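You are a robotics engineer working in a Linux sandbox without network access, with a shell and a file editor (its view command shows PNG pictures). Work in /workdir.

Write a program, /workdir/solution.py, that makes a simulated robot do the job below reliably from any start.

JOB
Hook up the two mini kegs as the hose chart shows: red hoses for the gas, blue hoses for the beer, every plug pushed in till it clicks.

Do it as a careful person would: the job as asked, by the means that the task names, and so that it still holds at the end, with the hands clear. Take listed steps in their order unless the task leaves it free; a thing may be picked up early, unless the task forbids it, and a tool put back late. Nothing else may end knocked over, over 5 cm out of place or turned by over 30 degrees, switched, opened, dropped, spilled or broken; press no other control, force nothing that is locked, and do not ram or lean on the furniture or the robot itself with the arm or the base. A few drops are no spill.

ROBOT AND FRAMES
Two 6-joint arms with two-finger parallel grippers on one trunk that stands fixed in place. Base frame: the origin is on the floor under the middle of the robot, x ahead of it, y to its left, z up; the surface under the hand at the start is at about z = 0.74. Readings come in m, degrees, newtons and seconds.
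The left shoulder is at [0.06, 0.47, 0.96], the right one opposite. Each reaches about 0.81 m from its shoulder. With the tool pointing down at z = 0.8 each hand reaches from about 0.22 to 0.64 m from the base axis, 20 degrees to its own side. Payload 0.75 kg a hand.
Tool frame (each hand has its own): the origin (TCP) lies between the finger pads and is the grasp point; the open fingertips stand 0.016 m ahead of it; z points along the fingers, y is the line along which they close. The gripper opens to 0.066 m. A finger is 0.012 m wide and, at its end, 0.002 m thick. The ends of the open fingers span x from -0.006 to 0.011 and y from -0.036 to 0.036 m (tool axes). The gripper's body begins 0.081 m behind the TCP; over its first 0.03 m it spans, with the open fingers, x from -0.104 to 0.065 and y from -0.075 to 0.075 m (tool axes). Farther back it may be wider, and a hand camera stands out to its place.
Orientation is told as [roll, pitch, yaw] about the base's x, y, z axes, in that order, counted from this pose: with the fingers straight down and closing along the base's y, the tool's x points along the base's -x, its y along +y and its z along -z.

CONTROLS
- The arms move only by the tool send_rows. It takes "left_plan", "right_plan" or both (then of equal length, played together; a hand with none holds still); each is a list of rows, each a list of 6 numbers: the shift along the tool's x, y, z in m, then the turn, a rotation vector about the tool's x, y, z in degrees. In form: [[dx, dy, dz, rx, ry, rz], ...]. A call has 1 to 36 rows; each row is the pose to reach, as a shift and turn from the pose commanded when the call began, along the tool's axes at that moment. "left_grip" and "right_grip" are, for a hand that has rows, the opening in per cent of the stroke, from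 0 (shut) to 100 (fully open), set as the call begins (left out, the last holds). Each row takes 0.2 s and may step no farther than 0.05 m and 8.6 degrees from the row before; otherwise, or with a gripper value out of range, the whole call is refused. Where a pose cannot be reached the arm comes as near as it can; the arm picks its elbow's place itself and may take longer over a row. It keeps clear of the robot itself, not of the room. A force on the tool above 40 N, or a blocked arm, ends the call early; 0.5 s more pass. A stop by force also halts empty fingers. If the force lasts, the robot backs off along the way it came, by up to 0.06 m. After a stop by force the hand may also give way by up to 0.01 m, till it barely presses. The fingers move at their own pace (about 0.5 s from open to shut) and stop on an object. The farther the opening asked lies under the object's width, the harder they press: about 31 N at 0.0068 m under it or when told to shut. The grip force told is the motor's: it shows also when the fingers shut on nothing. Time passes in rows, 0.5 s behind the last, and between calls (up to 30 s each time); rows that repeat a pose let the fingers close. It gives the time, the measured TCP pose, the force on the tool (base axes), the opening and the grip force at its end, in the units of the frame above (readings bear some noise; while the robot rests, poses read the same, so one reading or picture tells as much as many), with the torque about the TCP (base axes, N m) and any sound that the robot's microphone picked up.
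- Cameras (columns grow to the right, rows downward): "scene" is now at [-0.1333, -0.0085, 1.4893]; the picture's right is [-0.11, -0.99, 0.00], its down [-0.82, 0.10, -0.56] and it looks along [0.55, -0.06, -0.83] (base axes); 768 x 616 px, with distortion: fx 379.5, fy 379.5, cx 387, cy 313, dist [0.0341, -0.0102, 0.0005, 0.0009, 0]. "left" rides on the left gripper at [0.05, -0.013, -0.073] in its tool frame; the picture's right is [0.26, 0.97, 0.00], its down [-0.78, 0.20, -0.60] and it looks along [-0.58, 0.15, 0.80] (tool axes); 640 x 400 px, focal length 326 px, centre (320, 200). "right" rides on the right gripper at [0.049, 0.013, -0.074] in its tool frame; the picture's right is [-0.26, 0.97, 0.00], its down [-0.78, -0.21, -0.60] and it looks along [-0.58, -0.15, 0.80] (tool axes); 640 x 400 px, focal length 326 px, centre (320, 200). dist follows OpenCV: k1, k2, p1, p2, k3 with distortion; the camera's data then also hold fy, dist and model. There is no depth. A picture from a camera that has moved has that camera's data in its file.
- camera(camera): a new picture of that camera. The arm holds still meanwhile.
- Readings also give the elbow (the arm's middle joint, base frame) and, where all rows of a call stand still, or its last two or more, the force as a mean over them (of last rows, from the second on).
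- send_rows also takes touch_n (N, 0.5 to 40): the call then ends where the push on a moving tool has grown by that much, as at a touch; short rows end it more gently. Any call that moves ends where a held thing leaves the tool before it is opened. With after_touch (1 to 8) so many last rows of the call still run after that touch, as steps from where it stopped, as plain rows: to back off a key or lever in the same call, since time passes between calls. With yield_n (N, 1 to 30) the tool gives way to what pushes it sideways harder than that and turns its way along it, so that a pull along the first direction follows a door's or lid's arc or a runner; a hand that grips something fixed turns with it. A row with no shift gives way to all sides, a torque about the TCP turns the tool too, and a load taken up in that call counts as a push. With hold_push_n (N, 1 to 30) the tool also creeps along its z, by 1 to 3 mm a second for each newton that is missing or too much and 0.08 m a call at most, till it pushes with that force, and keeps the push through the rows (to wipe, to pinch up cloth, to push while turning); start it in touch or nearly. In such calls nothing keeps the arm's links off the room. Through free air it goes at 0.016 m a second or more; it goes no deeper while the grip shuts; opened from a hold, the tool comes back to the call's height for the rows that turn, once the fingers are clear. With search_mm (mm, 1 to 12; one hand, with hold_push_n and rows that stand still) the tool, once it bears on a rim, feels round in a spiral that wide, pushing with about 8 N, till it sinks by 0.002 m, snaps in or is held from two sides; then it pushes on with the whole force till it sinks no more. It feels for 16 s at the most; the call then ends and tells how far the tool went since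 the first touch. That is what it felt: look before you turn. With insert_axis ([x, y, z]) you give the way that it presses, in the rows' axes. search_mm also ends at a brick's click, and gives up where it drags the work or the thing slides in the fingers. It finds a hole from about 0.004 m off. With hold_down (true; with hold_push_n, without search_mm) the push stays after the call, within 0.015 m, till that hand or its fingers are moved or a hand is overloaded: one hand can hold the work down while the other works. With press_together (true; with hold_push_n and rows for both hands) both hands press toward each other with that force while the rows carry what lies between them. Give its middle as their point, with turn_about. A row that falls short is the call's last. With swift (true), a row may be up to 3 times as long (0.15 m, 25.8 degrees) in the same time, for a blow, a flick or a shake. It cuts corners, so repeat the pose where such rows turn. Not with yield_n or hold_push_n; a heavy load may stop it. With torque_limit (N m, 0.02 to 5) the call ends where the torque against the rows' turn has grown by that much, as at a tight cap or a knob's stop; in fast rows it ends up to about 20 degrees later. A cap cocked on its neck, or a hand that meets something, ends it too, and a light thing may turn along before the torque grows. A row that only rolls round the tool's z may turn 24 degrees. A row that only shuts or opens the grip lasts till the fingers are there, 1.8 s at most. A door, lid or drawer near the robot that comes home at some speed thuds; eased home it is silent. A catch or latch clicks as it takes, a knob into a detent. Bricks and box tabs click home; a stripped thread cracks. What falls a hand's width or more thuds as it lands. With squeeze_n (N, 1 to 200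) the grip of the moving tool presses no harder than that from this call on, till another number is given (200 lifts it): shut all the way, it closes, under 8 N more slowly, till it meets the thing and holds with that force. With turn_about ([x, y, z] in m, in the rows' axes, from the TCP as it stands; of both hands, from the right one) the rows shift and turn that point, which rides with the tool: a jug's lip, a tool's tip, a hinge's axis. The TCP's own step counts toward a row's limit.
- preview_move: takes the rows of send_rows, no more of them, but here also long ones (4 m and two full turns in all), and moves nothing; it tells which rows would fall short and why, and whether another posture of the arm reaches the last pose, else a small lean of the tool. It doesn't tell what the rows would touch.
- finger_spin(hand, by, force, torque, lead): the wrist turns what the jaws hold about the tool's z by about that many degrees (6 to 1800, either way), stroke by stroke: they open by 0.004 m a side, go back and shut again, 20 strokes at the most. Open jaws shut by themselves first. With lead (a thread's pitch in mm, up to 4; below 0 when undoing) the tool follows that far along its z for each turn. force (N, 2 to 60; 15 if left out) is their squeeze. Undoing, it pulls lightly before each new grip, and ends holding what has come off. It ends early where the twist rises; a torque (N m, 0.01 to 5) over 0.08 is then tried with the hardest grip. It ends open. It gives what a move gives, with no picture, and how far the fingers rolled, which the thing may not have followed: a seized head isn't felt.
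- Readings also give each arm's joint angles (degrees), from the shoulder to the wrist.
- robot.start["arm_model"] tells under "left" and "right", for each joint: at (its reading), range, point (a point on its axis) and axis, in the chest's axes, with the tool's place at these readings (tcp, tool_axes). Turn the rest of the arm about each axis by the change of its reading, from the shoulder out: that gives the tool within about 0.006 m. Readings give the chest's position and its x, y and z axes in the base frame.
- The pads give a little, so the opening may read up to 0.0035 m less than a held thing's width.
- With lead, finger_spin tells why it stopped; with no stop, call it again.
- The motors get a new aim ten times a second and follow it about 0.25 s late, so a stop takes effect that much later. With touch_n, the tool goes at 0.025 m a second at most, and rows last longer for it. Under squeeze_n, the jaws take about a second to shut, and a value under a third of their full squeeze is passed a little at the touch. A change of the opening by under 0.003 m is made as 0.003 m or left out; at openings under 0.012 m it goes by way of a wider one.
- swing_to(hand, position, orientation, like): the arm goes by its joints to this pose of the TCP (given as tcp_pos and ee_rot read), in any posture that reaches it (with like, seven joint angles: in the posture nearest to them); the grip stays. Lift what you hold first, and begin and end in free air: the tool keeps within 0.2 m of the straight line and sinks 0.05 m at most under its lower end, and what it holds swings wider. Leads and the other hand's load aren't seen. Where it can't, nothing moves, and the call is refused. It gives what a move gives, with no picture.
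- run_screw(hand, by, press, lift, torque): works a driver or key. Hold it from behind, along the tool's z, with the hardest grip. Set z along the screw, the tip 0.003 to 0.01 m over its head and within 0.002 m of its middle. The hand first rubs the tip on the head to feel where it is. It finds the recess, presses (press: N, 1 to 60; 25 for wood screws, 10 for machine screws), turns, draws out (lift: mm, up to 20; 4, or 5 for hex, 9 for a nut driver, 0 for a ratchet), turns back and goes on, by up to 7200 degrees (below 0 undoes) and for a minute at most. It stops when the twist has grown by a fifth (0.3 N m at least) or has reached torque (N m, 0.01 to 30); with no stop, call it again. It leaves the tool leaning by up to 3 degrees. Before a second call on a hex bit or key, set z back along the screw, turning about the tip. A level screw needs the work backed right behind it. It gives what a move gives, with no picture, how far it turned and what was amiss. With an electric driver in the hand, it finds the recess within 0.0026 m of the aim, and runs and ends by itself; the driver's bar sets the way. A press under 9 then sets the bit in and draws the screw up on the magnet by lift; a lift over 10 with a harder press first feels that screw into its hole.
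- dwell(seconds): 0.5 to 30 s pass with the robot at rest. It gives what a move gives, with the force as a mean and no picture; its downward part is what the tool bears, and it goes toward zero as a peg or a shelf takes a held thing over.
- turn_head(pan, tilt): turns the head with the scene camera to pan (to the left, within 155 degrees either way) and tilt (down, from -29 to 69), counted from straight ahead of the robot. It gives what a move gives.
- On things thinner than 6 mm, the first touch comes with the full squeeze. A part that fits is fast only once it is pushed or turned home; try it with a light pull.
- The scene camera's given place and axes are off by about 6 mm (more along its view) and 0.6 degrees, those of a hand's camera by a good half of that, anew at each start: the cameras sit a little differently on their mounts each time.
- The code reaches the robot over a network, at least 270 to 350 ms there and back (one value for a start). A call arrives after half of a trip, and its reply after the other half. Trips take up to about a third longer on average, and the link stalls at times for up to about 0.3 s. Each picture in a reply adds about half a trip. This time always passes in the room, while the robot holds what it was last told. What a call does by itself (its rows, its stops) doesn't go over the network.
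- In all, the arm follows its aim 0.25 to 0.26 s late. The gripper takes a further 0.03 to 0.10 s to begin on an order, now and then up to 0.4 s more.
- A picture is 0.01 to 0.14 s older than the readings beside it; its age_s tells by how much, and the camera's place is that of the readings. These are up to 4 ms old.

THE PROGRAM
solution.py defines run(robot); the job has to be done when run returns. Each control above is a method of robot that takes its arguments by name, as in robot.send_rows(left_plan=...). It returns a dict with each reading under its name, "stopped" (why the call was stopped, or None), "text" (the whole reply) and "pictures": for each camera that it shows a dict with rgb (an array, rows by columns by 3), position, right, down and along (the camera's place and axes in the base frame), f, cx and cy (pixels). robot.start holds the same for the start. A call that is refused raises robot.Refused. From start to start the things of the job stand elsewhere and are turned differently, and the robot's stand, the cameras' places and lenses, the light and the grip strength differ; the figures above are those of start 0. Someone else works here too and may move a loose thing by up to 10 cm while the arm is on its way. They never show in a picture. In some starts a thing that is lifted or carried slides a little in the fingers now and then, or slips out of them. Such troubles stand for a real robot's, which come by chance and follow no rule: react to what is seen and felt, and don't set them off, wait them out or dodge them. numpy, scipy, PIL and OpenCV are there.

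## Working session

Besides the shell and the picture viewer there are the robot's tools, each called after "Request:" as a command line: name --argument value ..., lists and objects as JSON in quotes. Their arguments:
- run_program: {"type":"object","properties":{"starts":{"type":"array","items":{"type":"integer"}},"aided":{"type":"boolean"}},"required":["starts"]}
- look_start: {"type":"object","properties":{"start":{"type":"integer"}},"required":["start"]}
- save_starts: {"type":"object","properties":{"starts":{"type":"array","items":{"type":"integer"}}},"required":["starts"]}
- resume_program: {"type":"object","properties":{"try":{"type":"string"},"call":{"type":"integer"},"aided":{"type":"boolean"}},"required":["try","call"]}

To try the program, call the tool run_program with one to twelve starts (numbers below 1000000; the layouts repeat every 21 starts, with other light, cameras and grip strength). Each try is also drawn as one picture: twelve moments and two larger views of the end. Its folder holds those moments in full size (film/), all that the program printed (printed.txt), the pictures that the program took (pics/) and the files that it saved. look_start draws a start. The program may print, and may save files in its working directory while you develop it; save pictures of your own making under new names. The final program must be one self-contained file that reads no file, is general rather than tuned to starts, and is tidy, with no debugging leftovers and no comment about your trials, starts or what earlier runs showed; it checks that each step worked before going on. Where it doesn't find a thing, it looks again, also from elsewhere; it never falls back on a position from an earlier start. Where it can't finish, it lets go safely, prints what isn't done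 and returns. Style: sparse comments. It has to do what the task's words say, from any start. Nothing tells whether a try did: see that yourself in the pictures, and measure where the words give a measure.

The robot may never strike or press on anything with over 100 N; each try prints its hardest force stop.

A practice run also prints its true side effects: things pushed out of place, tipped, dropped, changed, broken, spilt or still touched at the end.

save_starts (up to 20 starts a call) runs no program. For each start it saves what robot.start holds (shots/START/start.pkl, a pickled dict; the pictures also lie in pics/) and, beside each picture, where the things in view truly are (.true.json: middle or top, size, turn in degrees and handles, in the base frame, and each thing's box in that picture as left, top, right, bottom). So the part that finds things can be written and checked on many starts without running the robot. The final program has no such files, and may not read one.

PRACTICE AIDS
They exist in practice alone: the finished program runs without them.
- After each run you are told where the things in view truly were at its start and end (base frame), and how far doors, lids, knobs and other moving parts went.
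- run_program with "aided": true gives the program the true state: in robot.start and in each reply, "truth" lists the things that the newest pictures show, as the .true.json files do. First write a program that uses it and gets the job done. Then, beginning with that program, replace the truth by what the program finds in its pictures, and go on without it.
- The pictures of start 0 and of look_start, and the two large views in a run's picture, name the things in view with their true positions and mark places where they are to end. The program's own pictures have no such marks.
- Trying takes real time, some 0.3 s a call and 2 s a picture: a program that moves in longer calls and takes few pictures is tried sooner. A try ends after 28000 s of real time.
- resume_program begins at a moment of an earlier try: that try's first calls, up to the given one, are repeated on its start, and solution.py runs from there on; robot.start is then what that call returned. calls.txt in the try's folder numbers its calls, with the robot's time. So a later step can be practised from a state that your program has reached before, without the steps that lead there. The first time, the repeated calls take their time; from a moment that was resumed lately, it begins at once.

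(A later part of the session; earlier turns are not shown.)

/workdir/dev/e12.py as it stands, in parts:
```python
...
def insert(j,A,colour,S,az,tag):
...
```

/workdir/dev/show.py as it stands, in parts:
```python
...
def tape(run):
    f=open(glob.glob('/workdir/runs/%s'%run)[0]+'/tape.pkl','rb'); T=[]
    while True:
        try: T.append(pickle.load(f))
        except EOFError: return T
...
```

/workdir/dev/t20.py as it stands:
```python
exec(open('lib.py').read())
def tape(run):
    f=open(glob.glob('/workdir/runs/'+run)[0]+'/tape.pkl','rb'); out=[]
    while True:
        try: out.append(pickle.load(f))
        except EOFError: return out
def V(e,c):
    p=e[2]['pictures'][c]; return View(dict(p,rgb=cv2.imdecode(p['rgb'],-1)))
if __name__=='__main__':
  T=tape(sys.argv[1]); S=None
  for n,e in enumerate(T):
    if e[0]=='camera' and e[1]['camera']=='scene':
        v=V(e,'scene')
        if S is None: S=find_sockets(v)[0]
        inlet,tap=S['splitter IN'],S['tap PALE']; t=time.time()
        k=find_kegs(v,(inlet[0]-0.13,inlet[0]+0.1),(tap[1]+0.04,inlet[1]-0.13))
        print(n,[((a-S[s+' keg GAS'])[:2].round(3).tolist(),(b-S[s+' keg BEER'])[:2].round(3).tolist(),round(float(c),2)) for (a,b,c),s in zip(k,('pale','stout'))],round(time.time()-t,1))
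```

```bash
cd /workdir; cat dev/build.sh; cat dev/ed.py; cat dev/sm.sh; cat dev/lg.sh; ls; ls dev; ls tries | tail -30
```

```text
# build.sh final | [STOP=n] [ONE=0] [TAPE=1] build.sh [spy cameras] [run call]
cd /workdir/dev; cat p_base.py p_view.py p_scene.py p_arm.py p_room.py p_job.py > ../solution.py
if [ "$1" = final ]; then grep -v '#D$' ../solution.py > /tmp/s.py; mv /tmp/s.py ../solution.py
else cat d_tape.py >> ../solution.py; echo "SPY='$1'; STOP=${STOP:-3}; ONE=${ONE:-1}; RESUME=PRESET=()" >> ../solution.py
  if [ -n "$2" ]; then echo "$([ -n "$TAPE" ] && echo RESUME || echo PRESET)=('$(ls -d /workdir/runs/$2)',$3)" >> ../solution.py; fi
fi
python3 -m py_compile ../solution.py && wc -l ../solution.py
import re
D='/workdir/dev/'
def sub(f,a,b):
    s=open(D+f).read(); assert s.count(a)==1,(f,s.count(a),a); open(D+f,'w').write(s.replace(a,b))
def redef(f, text):
    text=text.strip('\n'); name=re.match(r' *def (\w+)',text)[1]; s=open(D+f).read()
    m=re.search(r'^(%s)def %s\(.*?(?=\n\n+(?:\1def |\1@|\1# |class |def |[A-Z#])|\n*\Z)' % (re.match(' *',text)[0],name), s, re.S|re.M)
    assert m, name
    open(D+f,'w').write(s[:m.start()]+text+s[m.end():])
J,RM,A,VW,SC='p_job.py','p_room.py','p_arm.py','p_view.py','p_scene.py'
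# sm.sh run-number: short summary of each start
for d in /workdir/runs/$1_start*; do echo "== $(basename $d)"; grep "TROUBLE\|SEATED\|KEG\|BLOCK\|NOT EN\|regrip\|Error\|Giving\|Not plugged\|All five\|thud${2}" $d/printed.txt | sed 's/  */ /g; s/\[ /[/g; s/ \]/]/g; s/^ //' | awk '{ $2=""; printf "%s; ", $0 } END {print ""}' | sed 's/SEATED /+/g; s/TROUBLE /!/g; s/  */ /g'; done
# lg.sh run [from to] [exclude]
awk -v a=${2:-0} -v b=${3:-9999} '$1+0>=a && $1+0<=b' /workdir/runs/$1/printed.txt | grep -v "^ *$" | grep -v "${4:-travel\|spy\| ring \|grasp\|sight }" | sed 's/  */ /g; s/\[ /[/g; s/ \]/]/g' | cut -c1-${W:-170}
__pycache__
dev
pics
runs
shots
solution.py
start0
v
an1.py
an2.py
an3.py
build.sh
core0.py
d_job.py
d_tape.py
e1.py
e10.py
e11.py
e12.py
e13.py
e2.py
e3.py
e4.py
e5.py
e6.py
e7.py
e8.py
e9.py
ed.py
fits.pkl
geo.py
hs.py
lg.sh
lib.py
mont.py
old_arm.py
old_job.py
old_room.py
old_scene.py
old_view.py
p_arm.py
p_base.py
p_job.py
p_room.py
p_scene.py
p_view.py
show.py
sm.sh
t1.py
t10.py
t11.py
t12.py
t13.py
t14.py
t15.py
t16.py
t17.py
t18.py
t19.py
t2.py
t20.py
t21.py
t22.py
t23.py
t24.py
t25.py
t26.py
t27.py
t28.py
t29.py
t3.py
t4.py
t5.py
t6.py
t7.py
t8.py
t9.py
tx.pyls: cannot access 'tries': No such file or directory
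```

```bash
cd /workdir; sh dev/sm.sh 036 | tail -6; cat dev/show.py; ls runs/036_start14 runs/036_start14/pics | head -30; ls shots
```

```text
== 036_start5
49 +tap PALE; 95 +pale keg BEER; 140 +tap STOUT; 203 +stout keg BEER; 251 +splitter PALE; 293 regrip; 299 +pale keg GAS; 355 +splitter STOUT; 401 regrip; 405 !the plug is beside its socket; 450 regrip; 460 +stout keg GAS; 516 +regulator OUT; 538 !the fingers did not close on the plug alone; 577 +splitter IN; All hoses are plugged in.; 
== 036_start6
47 +tap PALE; 93 +pale keg BEER; 147 +tap STOUT; 191 regrip; 201 +stout keg BEER; 250 +splitter PALE; 298 +pale keg GAS; 347 +stout keg GAS; 387 +splitter STOUT; 434 +regulator OUT; 480 regrip; 486 +splitter IN; All hoses are plugged in.; 
== 036_start9
55 +pale keg BEER; 95 +tap PALE; 138 +tap STOUT; 184 +stout keg BEER; 231 +splitter PALE; 269 regrip; 275 +pale keg GAS; 322 +splitter STOUT; 350 !the fingers did not close on the plug alone; 408 +stout keg GAS; 455 +regulator OUT; 483 !the fingers did not close on the plug alone; 512 !the plug sits badly in the fingers; 555 regrip; 565 +splitter IN; All hoses are plugged in.; 
# show.py run cols scale call[@box] ... : montage of the pictures of those calls
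import sys,glob,pickle,cv2,numpy as np
def tape(run):
    f=open(glob.glob('/workdir/runs/%s'%run)[0]+'/tape.pkl','rb'); T=[]
    while True:
        try: T.append(pickle.load(f))
        except EOFError: return T
if __name__=='__main__':
    T=tape(sys.argv[1]); cols,sc=int(sys.argv[2]),float(sys.argv[3]); ims=[]
    for a in sys.argv[4:]:
        box=None
        if '@' in a: a,b=a.split('@'); box=[int(v) for v in b.split(',')]
        cam=None
        if a[-1] in 'sh': cam=a[-1]; a=a[:-1]
        lo,hi=(a.split('-')*2)[:2]
        for n in range(int(lo),min(int(hi)+1,len(T))):
            if T[n][0] not in ('camera','spy'): continue
            for k,p in T[n][2]['pictures'].items():
                if cam and (k=='scene')!=(cam=='s'): continue
                im=cv2.imdecode(p['rgb'],-1)[:,:,::-1]
                b=box or ((170,120,590,382) if k=='scene' else None)
                if b: im=im[b[1]:b[3],b[0]:b[2]]
                s=sc*(640/420 if k=='scene' and not box else 1)
                im=cv2.resize(im,None,fx=s,fy=s,interpolation=cv2.INTER_CUBIC if s>1 else cv2.INTER_AREA)
                cv2.putText(im,str(n),(3,14),0,0.5,(0,255,255),1); ims.append(im)
    H=max(i.shape[0] for i in ims);W=max(i.shape[1] for i in ims)
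    ims=[np.pad(i,((0,H-i.shape[0]),(0,W-i.shape[1]),(0,0))) for i in ims]
    while len(ims)%cols: ims.append(ims[0]*0)
    cv2.imwrite('/workdir/v/m.png',np.vstack([np.hstack(ims[i:i+cols]) for i in range(0,len(ims),cols)]))
runs/036_start14:
calls.txt
film
film.png
pics
printed.txt
solution.py
tape.pkl

runs/036_start14/pics:
000_left.json
000_left.png
000_right.json
000_right.png
000_scene.json
000_scene.png
002_left.json
002_left.png
004_left.json
004_left.png
007_right.json
007_right.png
009_right.json
009_right.png
011_scene.json
011_scene.png
012_scene.json
012_scene.png
015_right.json
015_right.png
0
1
10
11
12
13
14
15
16
17
18
19
2
3
4
5
6
7
8
9
```

```bash
cd /workdir; W=200 sh dev/lg.sh 036_start14 0 999 | grep "FIRST\|SECOND\|TROUBLE\|SEATED\|plant\|KEG\|put down\|survey\|DRAG"
```

```text
 10 10 survey [0.59 0.62 0.37 0.72 0.64] [0.512 0.279] [0.51 0.205] [0.51 0.153] [0.51 0.101] [0.4784 -0.0041] [0.4736 -0.0599] [0.512 -0.166] [0.512 -0.222] [0.54 -0.354] [0.54 -0.434]
 11 10 FIRST tap PALE right cost 5.886 [0.264 -0.324 0.75] [-0. -1. 0.] crowd 0.0 spot [0.3192 -0.1088 0.753]
 24 35 plant -0.202 [0.3192 -0.1088 0.753] [0.3058 -0.0939 0.]
 47 86 SEATED tap PALE
 54 103 SECOND pale keg BEER right cost 1.567 True [0.338 -0.212 0.75]
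 91 174 SEATED pale keg BEER
 98 189 FIRST tap STOUT right cost 29.886 [0.416 -0.344 0.75] [-0.1736 -0.9848 0.] crowd 0.0 spot [0.3192 -0.1888 0.753]
100 189 FIRST tap STOUT right cost 19.275 [0.418 -0.344 0.75] [-0. -1. 0.] crowd 0.0 spot [0.3192 -0.1888 0.753]
113 217 plant -0.202 [0.3192 -0.1888 0.753] [0.3058 -0.1739 0.]
121 234 TROUBLE the plug sits badly in the fingers
124 240 put down 0.064 [0.32 -0.344 0.749]
131 258 KEG MOVED ('pale keg GAS', 'pale keg BEER') 0.049 [0.45 -0.0438 0.923] [0.478 -0.0922 0.923]
131 258 FIRST tap STOUT right cost 12.487 [0.292 -0.382 0.75] [-0.9397 -0.342 0.] crowd 0.0 spot [0.3192 -0.1888 0.753]
144 280 TROUBLE the plug sits badly in the fingers
147 285 put down 0.0 [0.32 -0.382 0.749]
154 304 FIRST tap STOUT right cost 13.93 [0.308 -0.388 0.75] [-0.866 -0.5 0.] crowd 0.0 spot [0.3192 -0.1888 0.753]
169 330 TROUBLE the plug sits badly in the fingers
172 335 put down 0.001 [0.32 -0.388 0.749]
179 354 FIRST tap STOUT right cost 16.096 [0.314 -0.406 0.75] [-0.866 -0.5 0.] crowd 0.0 spot [0.3192 -0.1888 0.753]
192 377 TROUBLE the plug sits badly in the fingers
195 383 put down 0.017 [0.32 -0.406 0.749]
202 400 FIRST tap STOUT right cost 16.096 [0.312 -0.414 0.75] [-0.866 -0.5 0.] crowd 0.0 spot [0.3192 -0.1888 0.753]
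215 423 TROUBLE the plug sits badly in the fingers
218 428 put down 0.029 [0.32 -0.414 0.749]
225 445 FIRST tap STOUT right cost 17.686 [0.312 -0.424 0.75] [-0.766 -0.6428 0.] crowd 0.0 spot [0.3192 -0.1888 0.753]
240 471 TROUBLE the plug sits badly in the fingers
```

```bash
cd /workdir; python3 dev/show.py 036_start14 2 1.3 11s 98s 113-116s 131s 154s
```

```text
(no output)
```

View /workdir/v/m.png

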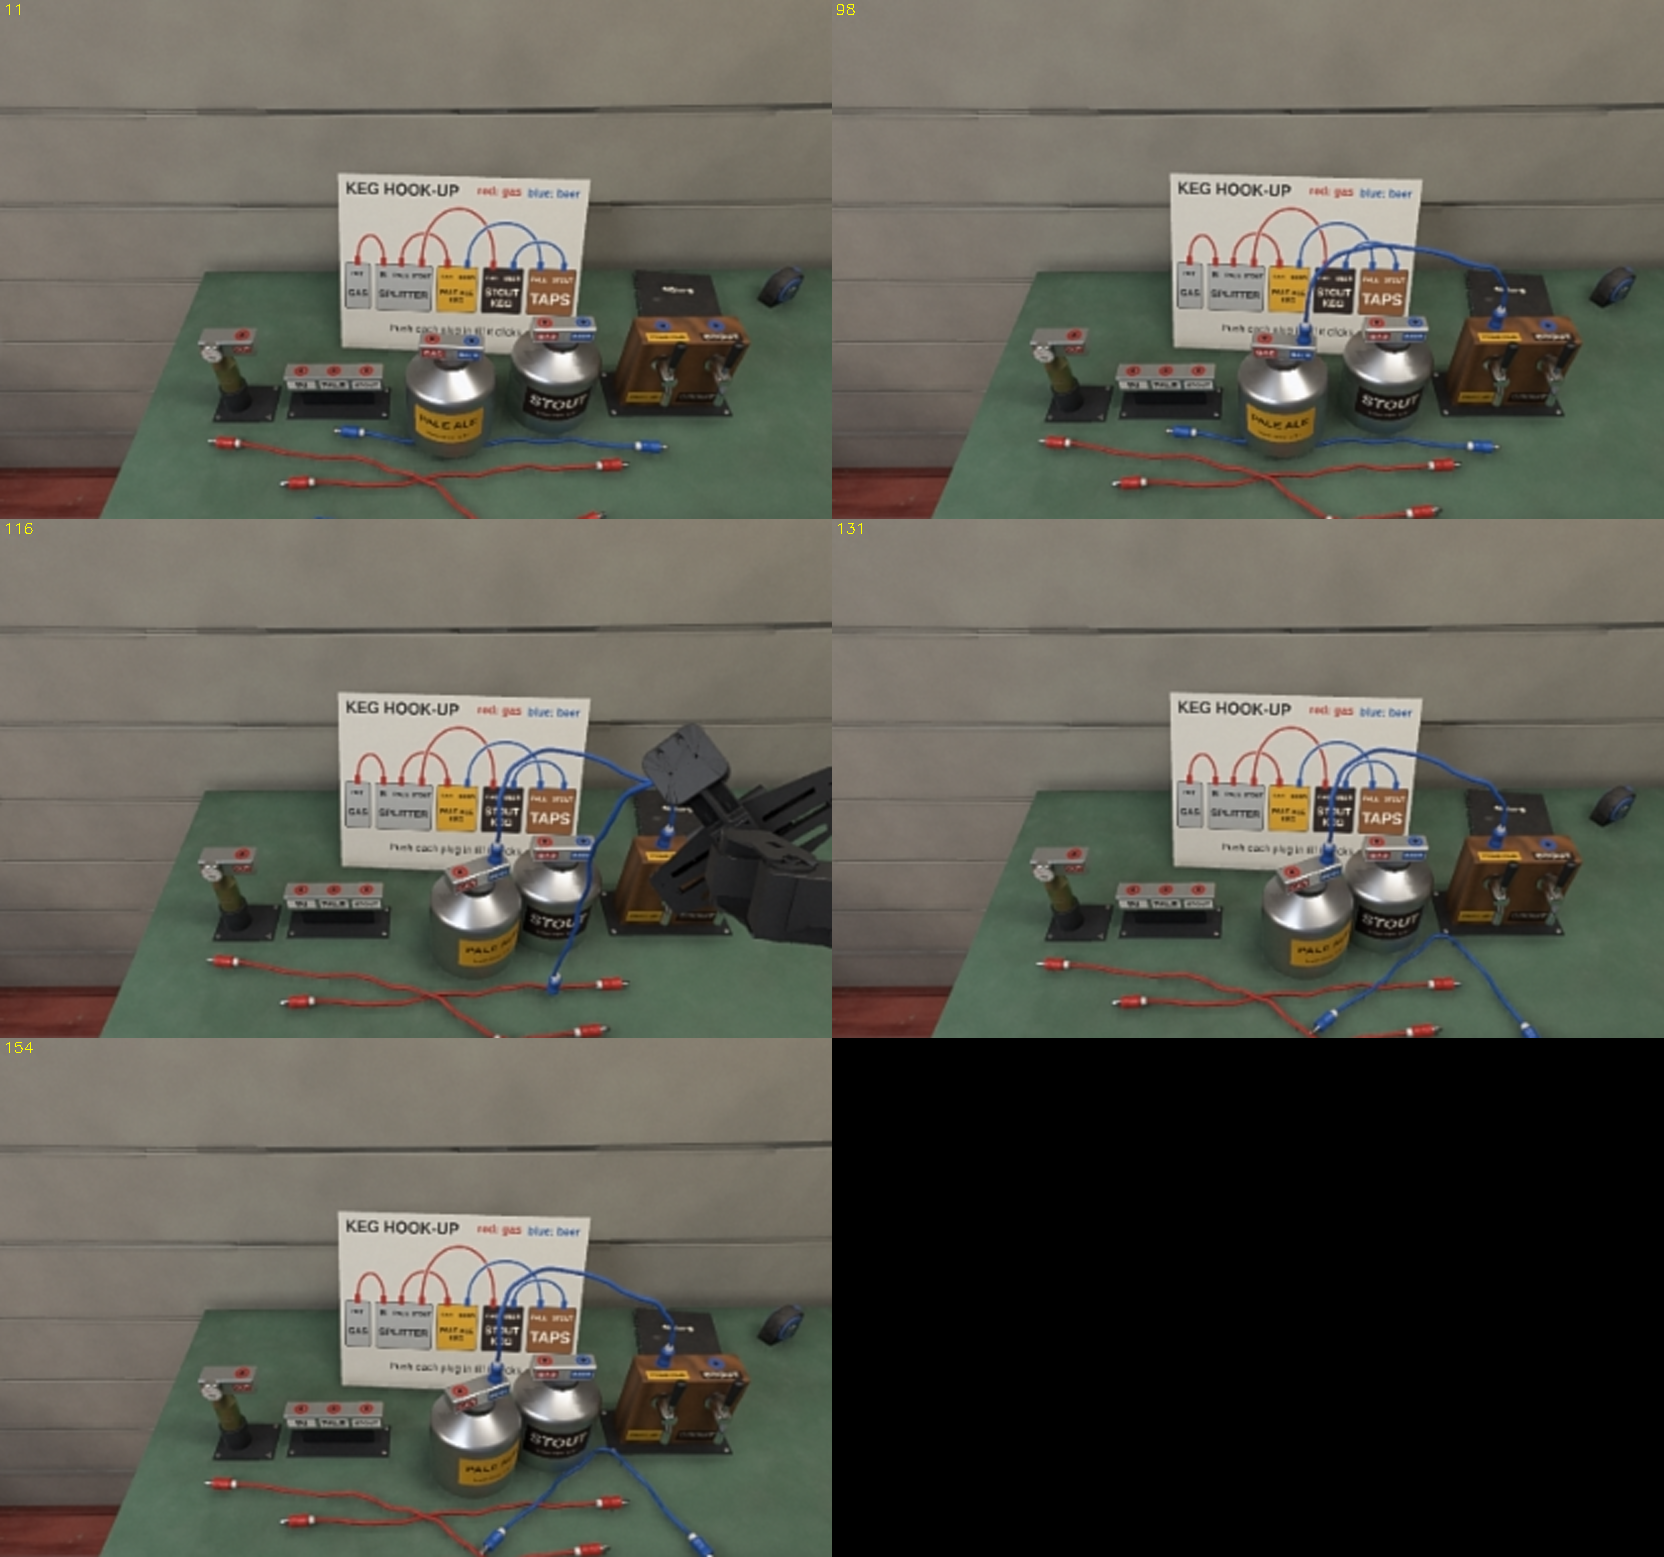

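```bash
cd /workdir; python3 - <<'E'
import json,glob
for s in range(20):
    f=glob.glob(f'shots/{s}/pics/*scene*.true.json')[0]
    T=json.load(open(f))
    if isinstance(T,dict): T=T.get('things',T)
    if s==14: print(json.dumps(T)[:3500])
    print(s,[(t['name'],t.get('centre'),t.get('tilt'),t.get('turn')) for t in T if 'keg' in t['name']])
E
```

```text
0 []
1 []
2 []
3 []
4 []
5 [('pale ale keg', [0.554, -0.02, 0.831], 0, None)]
6 []
7 [('pale ale keg', [0.572, -0.031, 0.831], 0, None)]
8 []
9 []
10 [('pale ale keg', [0.553, 0.068, 0.831], 0, None)]
11 []
12 []
13 []
[{"name": "red gas hose", "centre": [0.378, 0.097, 0.747], "corners": [[0.272, -0.084, 0.753], [0.272, -0.084, 0.753], [0.431, 0.303, 0.749], [0.431, 0.303, 0.749]], "top_z": 0.753, "box": [288, 371, 418, 419]}, {"name": "red plug", "centre": [0.433, 0.328, 0.749], "size": [0.018, 0.018, 0.048], "yaw": 167.0, "tilt": 90, "foot_top_z": [0.74, 0.758], "box": [273, 367, 290, 374]}, {"name": "red plug", "centre": [0.255, -0.102, 0.753], "size": [0.018, 0.018, 0.048], "yaw": 157.0, "tilt": 88, "foot_top_z": [0.743, 0.763], "box": [416, 417, 433, 432]}, {"name": "red gas hose", "centre": [0.373, -0.038, 0.744], "corners": [[0.36, 0.177, 0.749], [0.388, -0.254, 0.749], [0.388, -0.254, 0.749], [0.36, 0.177, 0.749]], "top_z": 0.749, "box": [327, 381, 472, 394]}, {"name": "red plug", "centre": [0.358, 0.202, 0.749], "size": [0.018, 0.018, 0.048], "yaw": -176.0, "tilt": 90, "foot_top_z": [0.74, 0.758], "box": [309, 389, 327, 396]}, {"name": "red plug", "centre": [0.39, -0.279, 0.749], "size": [0.018, 0.018, 0.048], "yaw": -175.0, "tilt": 90, "foot_top_z": [0.74, 0.758], "box": [472, 379, 489, 386]}, {"name": "red gas hose", "centre": [0.242, 0.006, 0.745], "corners": [[0.223, 0.221, 0.748], [0.285, -0.203, 0.748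], [0.285, -0.203, 0.748], [0.223, 0.221, 0.748]], "top_z": 0.749, "box": [301, 414, 462, 440]}, {"name": "red plug", "centre": [0.223, 0.246, 0.75], "size": [0.018, 0.018, 0.048], "yaw": -88.0, "tilt": 95, "foot_top_z": [0.739, 0.761], "box": [282, 435, 302, 442]}, {"name": "red plug", "centre": [0.295, -0.226, 0.75], "size": [0.018, 0.018, 0.048], "yaw": -69.0, "tilt": 94, "foot_top_z": [0.74, 0.76], "box": [459, 407, 478, 417]}, {"name": "blue beer hose", "centre": [0.437, -0.106, 0.744], "corners": [[0.425, -0.321, 0.749], [0.425, -0.321, 0.749], [0.452, 0.109, 0.749], [0.452, 0.109, 0.749]], "top_z": 0.749, "box": [352, 365, 491, 373]}, {"name": "blue plug", "centre": [0.455, 0.134, 0.749], "size": [0.018, 0.018, 0.048], "yaw": 174.0, "tilt": 90, "foot_top_z": [0.74, 0.758], "box": [337, 362, 353, 368]}, {"name": "blue plug", "centre": [0.423, -0.346, 0.749], "size": [0.018, 0.018, 0.048], "yaw": 173.0, "tilt": 90, "foot_top_z": [0.74, 0.758], "box": [490, 369, 509, 376]}, {"name": "blue beer hose", "centre": [0.273, -0.084, 0.744], "corners": [[0.286, 0.13, 0.749], [0.271, -0.3, 0.749], [0.271, -0.3, 0.749], [0.286, 0.13, 0.749]], "top_z": 0.749, "box": [340, 414, 499, 425]}, {"name": "blue plug", "centre": [0.289, 0.155, 0.749], "size": [0.018, 0.018, 0.048], "yaw": 167.0, "tilt": 90, "foot_top_z": [0.74, 0.758], "box": [322, 411, 340, 419]}, {"name": "blue plug", "centre": [0.271, -0.325, 0.749], "size": [0.018, 0.018, 0.048], "yaw": 178.0, "tilt": 90, "foot_top_z": [0.74, 0.758], "box": [498, 416, 518, 424]}, {"name": "pale ale keg", "centre": [0.475, -0.03, 0.835], "size": [0.138, 0.138, 0.183], "yaw": -94.0, "tilt": 3, "foot_top_z": [0.74, 0.931], "box": [374, 315, 420, 379]}]
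14 [('pale ale keg', [0.475, -0.03, 0.835], 3, None)]
15 []
16 []
17 [('stout keg', [0.563, -0.153, 0.831], 0, None)]
18 []
19 []
```

```bash
cd /workdir; ls runs | tr '\n' ' '; echo; python3 - <<'E'
import sys,glob,pickle,re
sys.path.insert(0,'dev')
seen={}
for d in sorted(glob.glob('runs/*/tape.pkl'),reverse=True):
    s=int(re.search(r'start(\d+)',d)[1]) if re.search(r'start(\d+)',d) else None
    if s in seen or s is None or 'resum' in d: continue
    f=open(d,'rb')
    try:
        for i in range(14):
            c=pickle.load(f)
            tr=c[2].get('truth') if isinstance(c[2],dict) else None
            if tr:
                k=[(t['name'][:4],t['centre'],t['tilt']) for t in tr if 'keg' in t['name'] and 'tilt' in t]
                if len(k)==2: seen[s]=k
    except Exception as e: pass
for s in sorted(seen): print(s,seen[s])
E
```

```text
002_start1 003_start0 004_start0 005_start0 006_start0 006_start1 007_start0 008_start0 009_start0 009_start12 009_start8 010_start0 011_start0 012_start0 013_start0 014_start0 015_start0 016_start0 017_start0 018_start0 019_start0 020_start0 021_start0 022_start0 023_start0 024_start0 025_start0 026_start0 026_start1 027_start3 028_start1 028_start14 028_start2 028_start3 029_start3 030_start1 030_start2 030_start3 030_start4 031_start1 031_start2 031_start3 031_start4 032_start3 032_start4 032_start5 032_start6 032_start7 032_start8 033_start4 034_start4 035_start4 036_start10 036_start11 036_start12 036_start13 036_start14 036_start5 036_start6 036_start9 
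```

```bash
cd /workdir; python3 - <<'E'
import sys,glob,pickle,re,json
seen={}
for d in sorted(glob.glob('runs/*/tape.pkl'),reverse=True):
    s=int(re.search(r'start(\d+)',d)[1])
    if s in seen: continue
    f=open(d,'rb')
    try:
        for i in range(14):
            c=pickle.load(f)
            tr=c[2].get('truth') if isinstance(c[2],dict) else None
            if tr:
                k=[(t['name'][:4],t['centre'],t['tilt']) for t in tr if 'keg' in t['name'] and 'tilt' in t]
                if k: seen[s]=k
    except Exception as e: pass
for s in sorted(seen): print(s,seen[s])
for d in sorted(glob.glob('runs/03[0-6]*/printed.txt')):
    for l in open(d):
        if 'survey' in l:
            v=re.findall(r'\[([^\]]*)\]',l)
            print(d[5:16],[v[i] for i in (2,5,6,7,8,9)]); break
E
```

```text
5 [('pale', [0.554, -0.02, 0.831], 0)]
7 [('pale', [0.572, -0.031, 0.831], 0)]
9 [('pale', [0.606, 0.12, 0.831], 0)]
10 [('pale', [0.553, 0.068, 0.831], 0)]
14 [('pale', [0.475, -0.03, 0.835], 3)]
030_start1/ ['0.509 0.217', '0.4918 0.01  ', ' 0.5062 -0.044 ', ' 0.517 -0.163', ' 0.517 -0.219', ' 0.535 -0.342']
030_start2/ ['0.569 0.246', '0.6046 0.0479', ' 0.6094 -0.0079', ' 0.553 -0.129', ' 0.553 -0.185', ' 0.603 -0.317']
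030_start3/ ['0.524 0.217', '0.5476 0.0109', ' 0.5524 -0.0449', ' 0.577 -0.154', ' 0.577 -0.21 ', ' 0.548 -0.348']
030_start4/ ['0.57  0.248', '0.6194 0.0489', ' 0.6146 -0.0069', ' 0.5714 -0.1311', ' 0.5666 -0.1869', ' 0.594 -0.313']
031_start1/ ['0.509 0.217', '0.4941 0.0106', ' 0.5039 -0.0446', ' 0.517 -0.163', ' 0.517 -0.219', ' 0.535 -0.342']
031_start2/ ['0.569 0.246', '0.6046 0.0479', ' 0.6094 -0.0079', ' 0.553 -0.129', ' 0.553 -0.185', ' 0.603 -0.317']
031_start3/ ['0.524 0.217', '0.5476 0.0129', ' 0.5524 -0.0429', ' 0.577 -0.152', ' 0.577 -0.208', ' 0.548 -0.346']
031_start4/ ['0.572 0.249', '0.6184 0.0499', ' 0.6136 -0.0059', ' 0.5704 -0.1301', ' 0.5656 -0.1859', ' 0.592 -0.312']
032_start3/ ['0.524 0.217', '0.5476 0.0109', ' 0.5524 -0.0449', ' 0.577 -0.154', ' 0.577 -0.21 ', ' 0.548 -0.348']
032_start4/ ['0.57  0.248', '0.6194 0.0489', ' 0.6146 -0.0069', ' 0.5714 -0.1311', ' 0.5666 -0.1869', ' 0.594 -0.313']
032_start5/ ['0.555 0.22 ', '0.5366 0.0229', ' 0.5414 -0.0329', ' 0.5504 -0.1527', ' 0.5696 -0.2053', ' 0.583 -0.327']
032_start6/ ['0.572 0.255', '0.5944 0.0479', ' 0.5896 -0.0079', ' 0.577 -0.126', ' 0.577 -0.182', ' 0.598 -0.314']
032_start7/ ['0.565 0.206', ' 0.567 -0.002', ' 0.567 -0.058', ' 0.588 -0.17 ', ' 0.588 -0.226', ' 0.593 -0.349']
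032_start8/ ['0.558 0.253', '0.542 0.04 ', ' 0.542 -0.016', ' 0.5709 -0.1224', ' 0.5611 -0.1776', ' 0.572 -0.298']
033_start4/ ['0.57  0.248', '0.6194 0.0489', ' 0.6146 -0.0069', ' 0.5714 -0.1311', ' 0.5666 -0.1869', ' 0.594 -0.313']
034_start4/ ['0.57  0.248', '0.6194 0.0489', ' 0.6146 -0.0069', ' 0.5714 -0.1311', ' 0.5666 -0.1869', ' 0.594 -0.313']
035_start4/ ['0.57  0.248', '0.6194 0.0489', ' 0.6146 -0.0069', ' 0.5714 -0.1311', ' 0.5666 -0.1869', ' 0.594 -0.313']
036_start10 ['0.557 0.301', '0.5356 0.0929', '0.5404 0.0371', ' 0.5554 -0.0721', ' 0.5506 -0.1279', ' 0.581 -0.248']
036_start11 ['0.575 0.299', '0.601 0.089', '0.601 0.033', ' 0.601 -0.07 ', ' 0.601 -0.126', ' 0.597 -0.258']
036_start12 ['0.518 0.164', ' 0.5488 -0.041 ', ' 0.5632 -0.095 ', ' 0.523 -0.211', ' 0.523 -0.267', ' 0.552 -0.393']
036_start13 ['0.561 0.152', ' 0.5949 -0.0534', ' 0.5851 -0.1086', ' 0.5714 -0.2271', ' 0.5666 -0.2829', ' 0.593 -0.409']
036_start14 ['0.51  0.205', ' 0.4784 -0.0041', ' 0.4736 -0.0599', ' 0.512 -0.166', ' 0.512 -0.222', ' 0.54  -0.354']
036_start5/ ['0.555 0.221', '0.5366 0.0219', ' 0.5414 -0.0339', ' 0.5504 -0.1537', ' 0.5696 -0.2063', ' 0.583 -0.328']
036_start6/ ['0.57  0.255', '0.59  0.048', ' 0.59  -0.008', ' 0.578 -0.126', ' 0.578 -0.182', ' 0.6   -0.314']
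036_start9/ ['0.559 0.358', '0.5891 0.1486', '0.5989 0.0934', ' 0.555 -0.016', ' 0.555 -0.072', ' 0.581 -0.201']
```

```bash
cd /workdir; W=200 sh dev/lg.sh 036_start12 0 999 | grep "FIRST\|SECOND\|TROUBLE\|SEATED\|plant\|KEG\|put down\|survey\|DRAG"; python3 dev/show.py 036_start12 1 3 11s@230,260,590,440; cp v/m.png v/a.png;  python3 dev/show.py 036_start14 1 3 11s@230,280,590,460; python3 -c "
import cv2,numpy as np
cv2.imwrite('/workdir/v/m.png',np.vstack([cv2.imread('/workdir/v/a.png'),cv2.imread('/workdir/v/m.png')]))"
```

```text
 10 9 survey [0.67 0.69 0.35 0.64 0.68] [0.516 0.24] [0.518 0.164] [0.518 0.112] [0.518 0.06] [0.5488 -0.041] [0.5632 -0.095] [0.523 -0.211] [0.523 -0.267] [0.552 -0.393] [0.552 -0.473]
 11 9 FIRST tap PALE right cost 4.663 [0.356 -0.496 0.75] [0.1736 -0.9848 0.] crowd 0.0 spot [0.3312 -0.1478 0.753]
 24 33 plant -0.56 [0.3312 -0.1478 0.753] [0.3011 -0.1143 0.]
 47 81 SEATED tap PALE
 54 97 SECOND pale keg BEER right cost 3.068 True [0.378 -0.204 0.75]
 96 180 SEATED pale keg BEER
103 194 FIRST tap STOUT right cost 3.508 [0.384 -0.402 0.75] [0.1736 -0.9848 0.] crowd 0.0 spot [0.3312 -0.2278 0.753]
116 216 plant -0.56 [0.3312 -0.2278 0.753] [0.3011 -0.1943 0.]
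139 263 SEATED tap STOUT
146 279 SECOND stout keg BEER right cost 1.973 True [0.344 -0.28 0.75]
173 317 TROUBLE the plug sits badly in the fingers
176 322 put down 2.237 [0.3312 -0.2278 0.753]
183 337 SECOND stout keg BEER right cost 1.612 True [0.33 -0.234 0.75]
226 413 SEATED stout keg BEER
233 426 FIRST splitter PALE left cost 1.164 [0.364 0.248 0.75] [0. 1. 0.] crowd 0.0 spot [0.3193 -0.206 0.753]
246 450 plant 5.833 [0.3193 -0.206 0.753] [0.3723 -0.1212 0.]
269 495 SEATED splitter PALE
276 510 SECOND pale keg GAS right cost 8.076 True [0.38 -0.154 0.75]
287 533 TROUBLE the right arm was stopped: stopped in row 4 (right hand): the force on the tool passed its limit at 40 N (the readings are from after the stop); the commanded pose is now the measured 
294 545 SECOND pale keg GAS right cost 12.076 True [0.38 -0.154 0.75]
300 565 TROUBLE a plug is not where it was
306 579 SECOND pale keg GAS right cost 16.076 True [0.38 -0.154 0.75]
317 602 TROUBLE the right arm was stopped: stopped in row 5 (right hand): the force on the tool passed its limit at 40 N (the readings are from after the stop); the commanded pose is now the measured 
324 614 SECOND pale keg GAS right cost 20.076 True [0.38 -0.154 0.75]
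324 614 DRAG right -3.254 0.072 [0.363 -0.1565 0.764] [0.324 -0.1035 0.775]
334 644 SECOND pale keg GAS right cost 20.261 True [0.394 -0.154 0.75]
334 644 DRAG right -1.936 0.072 [0.363 -0.1565 0.764] [0.324 -0.1035 0.775]
337 658 TROUBLE the fingers missed the hose
343 669 SECOND pale keg GAS right cost 20.216 True [0.392 -0.154 0.75]
343 669 DRAG right -1.332 0.068 [0.3583 -0.1537 0.764] [0.324 -0.1035 0.775]
346 683 TROUBLE the fingers missed the hose
352 694 SECOND pale keg GAS right cost 20.114 True [0.39 -0.15 0.75]
352 694 DRAG right -0.527 0.069 [0.3492 -0.148 0.764] [0.3643 -0.1339 0.775]
355 709 TROUBLE the fingers missed the hose
```

View /workdir/v/m.png

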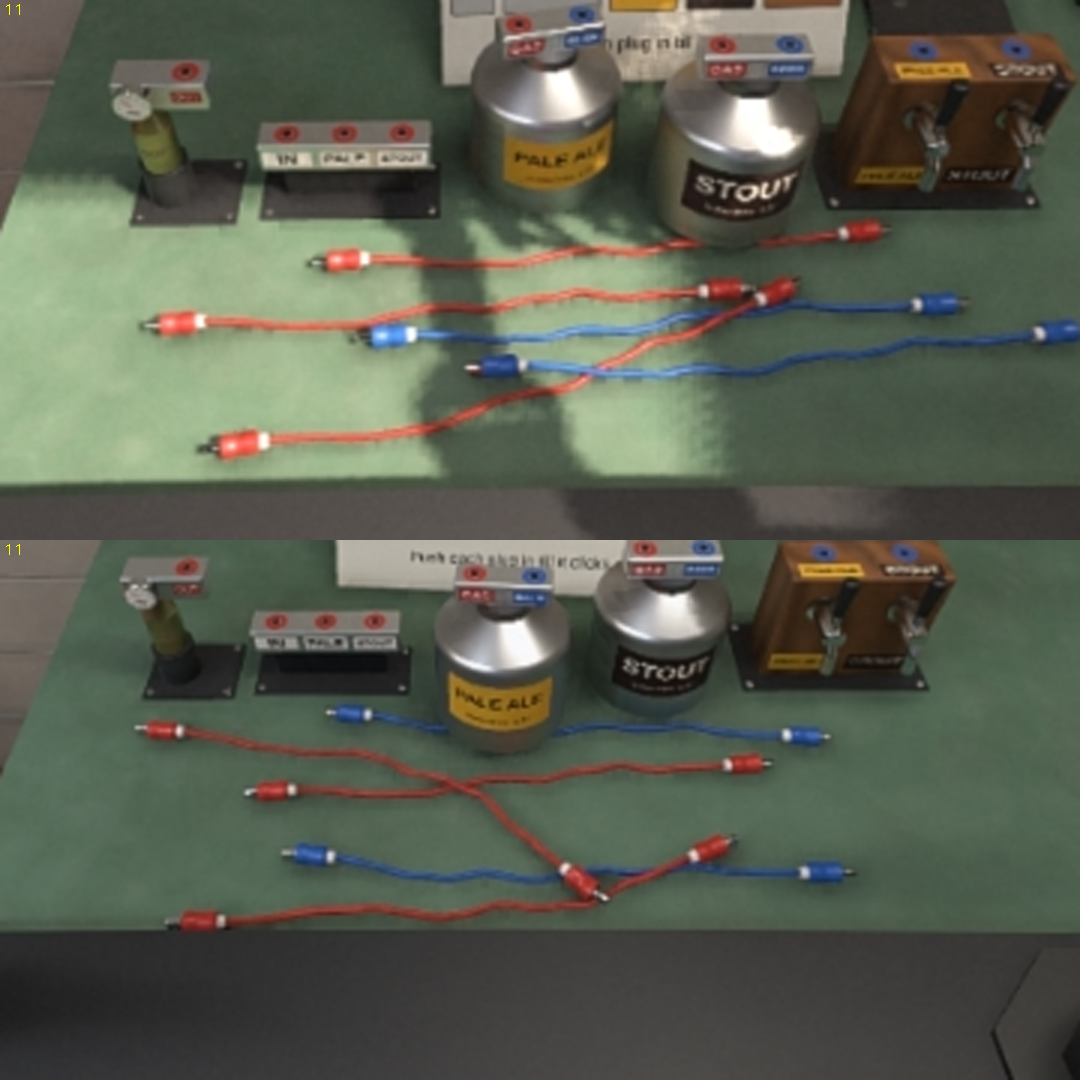

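```bash
cd /workdir/dev; cat t23.py t27.py; cat d_tape.py; grep -h "  grasp" ../runs/036_start{5,6,9,10,11}/printed.txt | awk '{print int($6)}' | sort -n | uniq -c | tr '\n' ';'
```

```text
exec(open('lib.py').read()); exec(''.join(open(f).read() for f in ('p_arm.py','p_room.py','p_job.py')))
from t20 import tape,V
def job(T):
    class Rb: n=0
    r=Rb(); r.start=T[0][2]; return Job(r)
if __name__=='__main__':
  for run,n in (('030_start3',72),('030_start4',94)):
    T=tape(run); j=job(T); a=j.arms[1]
    j.state=T[n-2][2]; p0,R0=a.pose_for(a.q+a.slack(a.q)[0])
    print(run,T[n][2]['right_joint angles'],T[n][2]['right_tcp_pos'],T[n][2]['right_wrist_force'])
    for i,r in enumerate(T[n][1]['right_plan']):
        p,R=p0+R0@r[:3],R0@rot(np.radians(r[3:]))
        if i%2==0 and i>10: print(i+1,p.round(3),np.degrees(a.joints_for(p,R)).round(0),round(a.strain(p,R),1))
from t23 import *
import re,sys
np.set_printoptions(precision=3,suppress=True,linewidth=200)
def setup(run,call):
    T=tape(run); j=job(T); L=open('/workdir/runs/%s/printed.txt'%run).read().split('\n')
    n=next(int(l.split()[0]) for l in L if ' survey ' in l)
    j.sockets,_=find_sockets(V(T[n],'scene')); j.state={**T[0][2],**T[call][2]}
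    j.filled={l.split('SEATED ')[1].strip() for l in L if 'SEATED' in l and int(l.split()[0])<call}
    return T,j,L
def parts(room,plug):
    centre,axis=plug[:2]; rear=max(0,-axis[2]); floor=centre[2]-max(0.009+0.01*rear,0.003+TIP*rear); top=-across(axis)[1]
    for tilt in (43,35):
      for roll in (-24,-12,0,12,24):
        over=rot(axis*np.radians(roll))@top; z=axis*np.sin(np.radians(tilt))-over*np.cos(np.radians(tilt)); y=np.cross(axis,over); R=np.column_stack([np.cross(y,z),y,z]); p=centre-R@GRASP_POINT
        q=room.arm.joints_for(p,R)
        print('   ',tilt,roll,'lift %.1f'%(1000*(floor-0.0005-p[2]-(FINGER_ENDS@R[2]).min())),'strain %.1f'%room.arm.strain(p,R),'gap %.0f'%(1000*room.gap(room.hard,p,R)),'hose',[round(1000*room.gap(h,p,R,2)) for h in room.hoses[-1:]],'back %.1f'%room.cost(*backed(p,R,.1),.04), None if q is None else np.degrees(q).round(0))
if __name__=='__main__':
  for run,call,anchor in (('032_start4',157,'stout keg BEER'),('032_start8',255,'splitter PALE'),('032_start8',417,'splitter STOUT'),('032_start5',60,'tap PALE')):
    T,j,L=setup(run,call); l=next(l for l in L if l.split()[:1]==[str(call)] and 'sight' in l); c,a,s=eval(l.split('sight ')[1].split('] [')[0]+']')[0]
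    arm=j.arms[list(T[call][2]['pictures'])[0]=='right']; plug=Part(np.array(c),unit(a)); print(run,arm.side,plug[:2],j.sockets[anchor])
    parts(j.room(arm,j.anchored(anchor,plug)),plug)
  print(np.degrees(arm.range).T)


import pickle, os, time
class Tape:
    """Development only: records replies, and replays an earlier try up to a call."""
    def __init__(self, robot, old=None, upto=0):
        self.robot, self.n, self.old = robot, 0, []
        self.Refused = getattr(robot, 'Refused', KeyError)
        self.out = open('tape.pkl', 'wb') if robot is not None else None
        if old:
            f = open(old + '/tape.pkl', 'rb')
            while len(self.old) <= upto:
                try: self.old.append(pickle.load(f))
                except EOFError: break
            self.start = self.keep(self.old.pop(0))
        else:
            self.start = self.keep(('start', None, self.pack(robot.start)))
    def pack(self, r):
        if isinstance(r, str): return r
        r = dict(r); r['pictures'] = {k: dict(v, rgb=cv2.imencode('.png', np.asarray(v['rgb']))[1]) for k, v in (r.get('pictures') or {}).items()}
        return r
    def keep(self, e):
        if self.out: pickle.dump(e, self.out); self.out.flush()
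        if isinstance(e[2], str): raise self.Refused(e[2])
        r = dict(e[2]); r['pictures'] = {k: dict(v, rgb=cv2.imdecode(v['rgb'], -1)) for k, v in r['pictures'].items()}
        return r
    def real(self, tag, name, a):
        self.n += 1
        try: r = self.pack(getattr(self.robot, name)(**a))
        except self.Refused as e: r = str(e)
        return self.keep((tag, a, r))
    def skip(self):
        while self.old and self.old[0][0] == 'spy':
            self.n += 1; self.keep(self.old.pop(0))
    def spy(self, camera):
        if self.old and self.old[0][0] == 'spy':
            self.n += 1; return self.keep(self.old.pop(0))
        if not self.old and self.robot is not None and camera in SPY: return self.real('spy', 'camera', dict(camera=camera))
        return {}
    def __getattr__(self, name):
        def call(**a):
            self.skip()
            if self.old:
                self.n += 1; e = self.old.pop(0)
                assert e[0] == name, ('replay differs', self.n, e[0], name)
                return self.keep(e)
            if self.robot is None: raise SystemExit
            return self.real(name, name, a)
        return call
_run = run
def run(robot):
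    np.set_printoptions(precision=4, suppress=True, linewidth=220, legacy='1.25')
    try:
        _run(Tape(robot, *RESUME))
    except Exception:
        import traceback; print(traceback.format_exc())
    print('\n' * 30 + ' ' * 3000)
def preset(robot, folder, call):
    """Development only: goes on from the state of an earlier try, whatever the program has become since."""
    f, T = open(folder + '/tape.pkl', 'rb'), []
    while len(T) <= call: T.append(pickle.load(f))
    tape = Tape.__new__(Tape)
    tape.robot, tape.n, tape.old, tape.Refused, tape.out = robot, call, [], robot.Refused, open('tape.pkl', 'wb')
    E = [tape.keep(e) if not isinstance(e[2], str) else {} for e in T]
    tape.start = E[0]
    job = Job(tape)
    L = [l for l in open(folder + '/printed.txt').read().split('\n') if l[:3].strip().isdigit() and int(l[:3]) <= call]
    print('\n'.join(l for l in L if ' survey ' in l or 'SEATED' in l or ' mount ' in l))
    for e in E: job.state = {**job.state, **e}
    job.sockets = find_sockets(View(E[[int(l[:3]) for l in L if ' survey ' in l][-1]]['pictures']['scene']))[0]
    job.filled = {l.split('SEATED ')[1].strip() for l in L if 'SEATED' in l}
    for arm in job.arms:
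        l = [l for l in L if ' mount ' + arm.side in l][-1]
        job.mounts[arm.side] = np.array(l.split('[')[1].split(']')[0].split(), float) / 1000
        view = View(E[0]['pictures'][arm.side]); arm.eye = arm.eye + view.R @ job.mounts[arm.side] @ Arm(Job(tape), arm.side).pose[1]
        arm.aim = arm.pose
    for hose in HOSES:
        if not job.filled.issuperset(hose[1:]):
            job.connect(*hose)
            if ONE: break
    job.look('scene')
if os.environ.get('X') is None:
    _full = run
    def run(robot):
        if not PRESET: return _full(robot)
        np.set_printoptions(precision=4, suppress=True, linewidth=220, legacy='1.25')
        try: preset(robot, *PRESET)
        except Exception:
            import traceback; print(traceback.format_exc())
        print('\n' * 30 + ' ' * 3000)
    160 0;    123 1;     29 2;     35 3;     26 4;     14 5;      9 6;      9 7;     11 8;      1 11;      1 12;      1 13;
```

```bash
cd /workdir/dev; cat > t30.py <<'E'
from t27 import *
def thin(view,colour):
    r,g,b=np.moveaxis(view.smooth,-1,0)
    s=(r-g)/(r+g+20) if colour=='red' else (b-r)/(b+r+20)
    back=cv2.medianBlur(np.clip(128+128*s,0,255).astype(np.uint8),15)/128-1
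    return np.maximum(view.colour[colour],np.clip((s-np.maximum(back,-0.1)-0.08)/0.24,0,1)*(back<0.12))
ims=[]
for run,n in (('036_start12',276),('036_start13',11),('036_start9',11)):
    T=tape(run); v=V(T[n],'scene')
    row=[v.rgb[200:460,200:600,::-1].astype(np.uint8)]
    for f in (lambda c:v.colour[c], lambda c:thin(v,c)):
        row.append((255*np.dstack([f('blue'),0*f('red'),f('red')])[200:460,200:600]).astype(np.uint8))
    ims.append(np.hstack(row))
cv2.imwrite('../v/m.png',cv2.resize(np.vstack(ims),None,fx=1.4,fy=1.4,interpolation=cv2.INTER_CUBIC))
E
python3 t30.py
```

```text
(no output)
```

View /workdir/v/m.png

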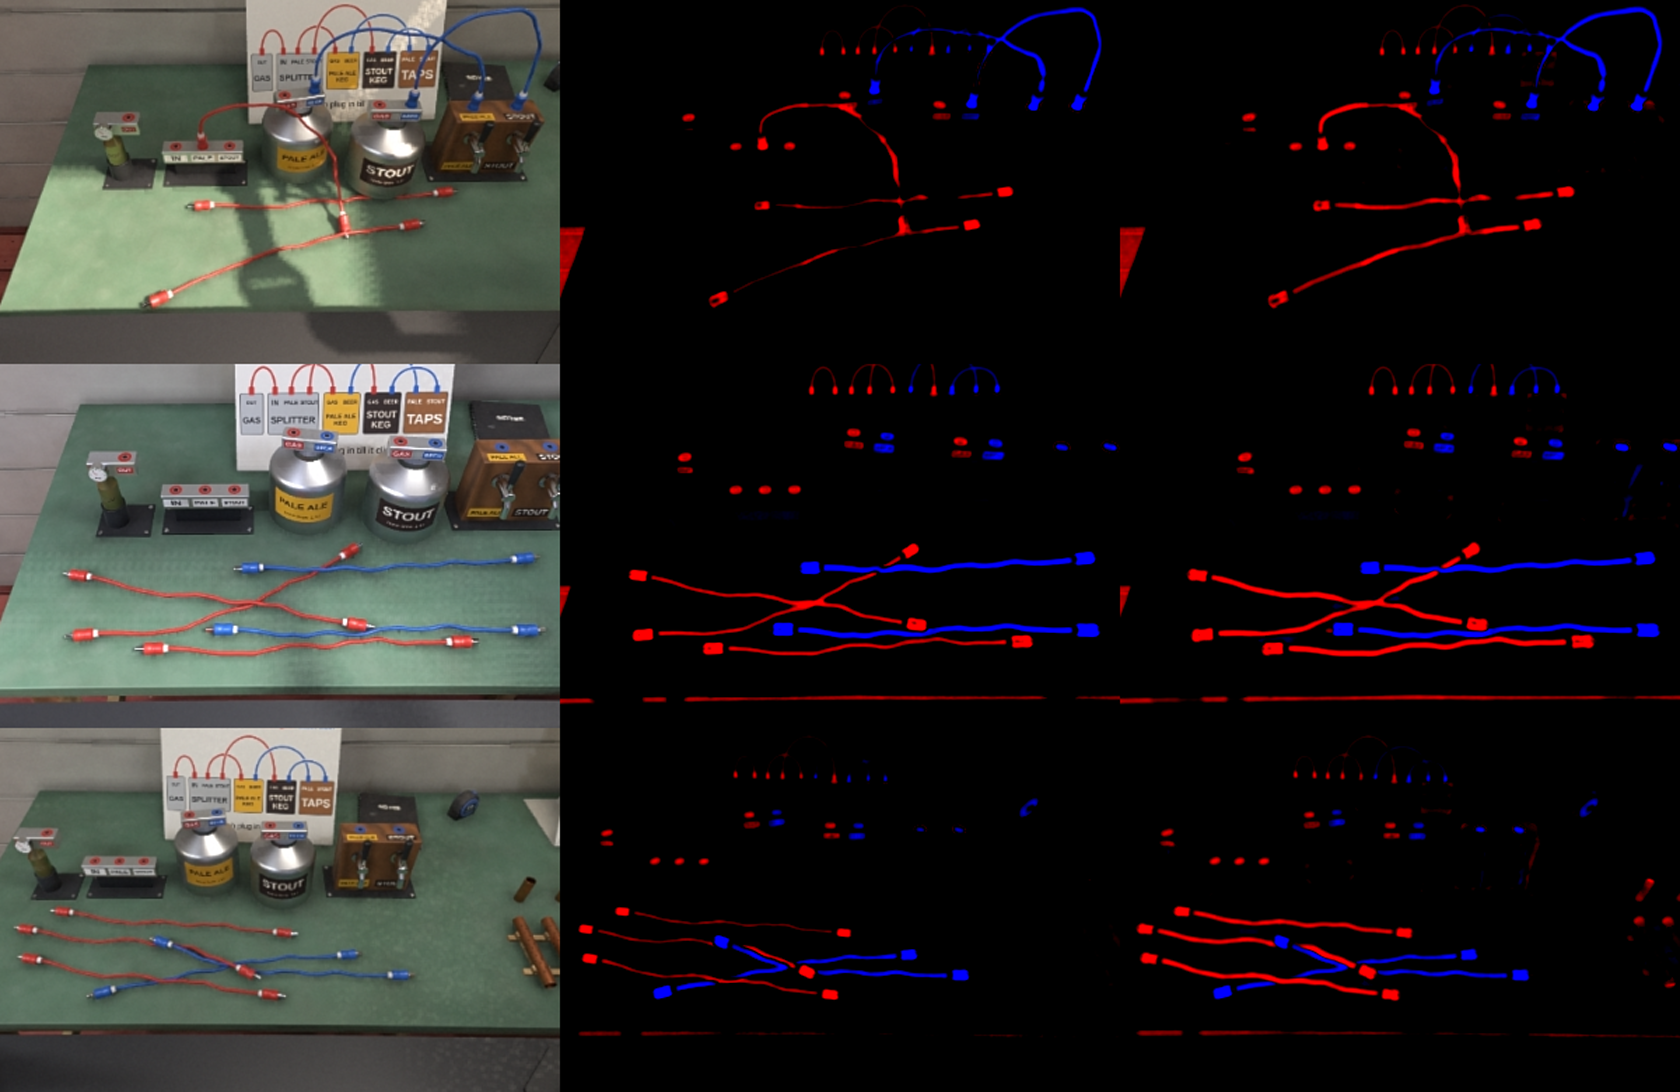

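```bash
cd /workdir/dev; python3 - <<'E'
import glob,re,numpy as np
Z=[]
for f in glob.glob('../runs/036*/printed.txt')+glob.glob('../runs/032*/printed.txt'):
    L=open(f).read().split('\n'); first=False; last=None
    for l in L:
        if 'FIRST' in l: first=True; g=[float(v) for v in l.split('[')[1].split(']')[0].split()]; side=l.split(' cost')[0].split()[-1]
        if 'SECOND' in l: first=False
        if '  sight [(' in l: last=eval(l.split('sight ')[1].split(')]')[0]+')]')[0][0]
        if '  shut' in l and first: Z.append([side=='left',*(np.array(last)-[g[0],g[1],0.749])*1000])
Z=np.array(Z)
for s in (0,1): z=Z[Z[:,0]==s,1:]; print(len(z),np.percentile(z,[2,10,50,90,98],axis=0).round(0).T)
E
```

```text
34 [[-17. -15.   6.  15.  18.]
 [ -9.  -6.   1.   7.   9.]
 [ -7.  -7.   1.   6.   9.]]
34 [[-13.  -7.   4.  12.  15.]
 [-17. -14.  -4.   9.  10.]
 [ -8.  -2.   2.   4.   6.]]
```

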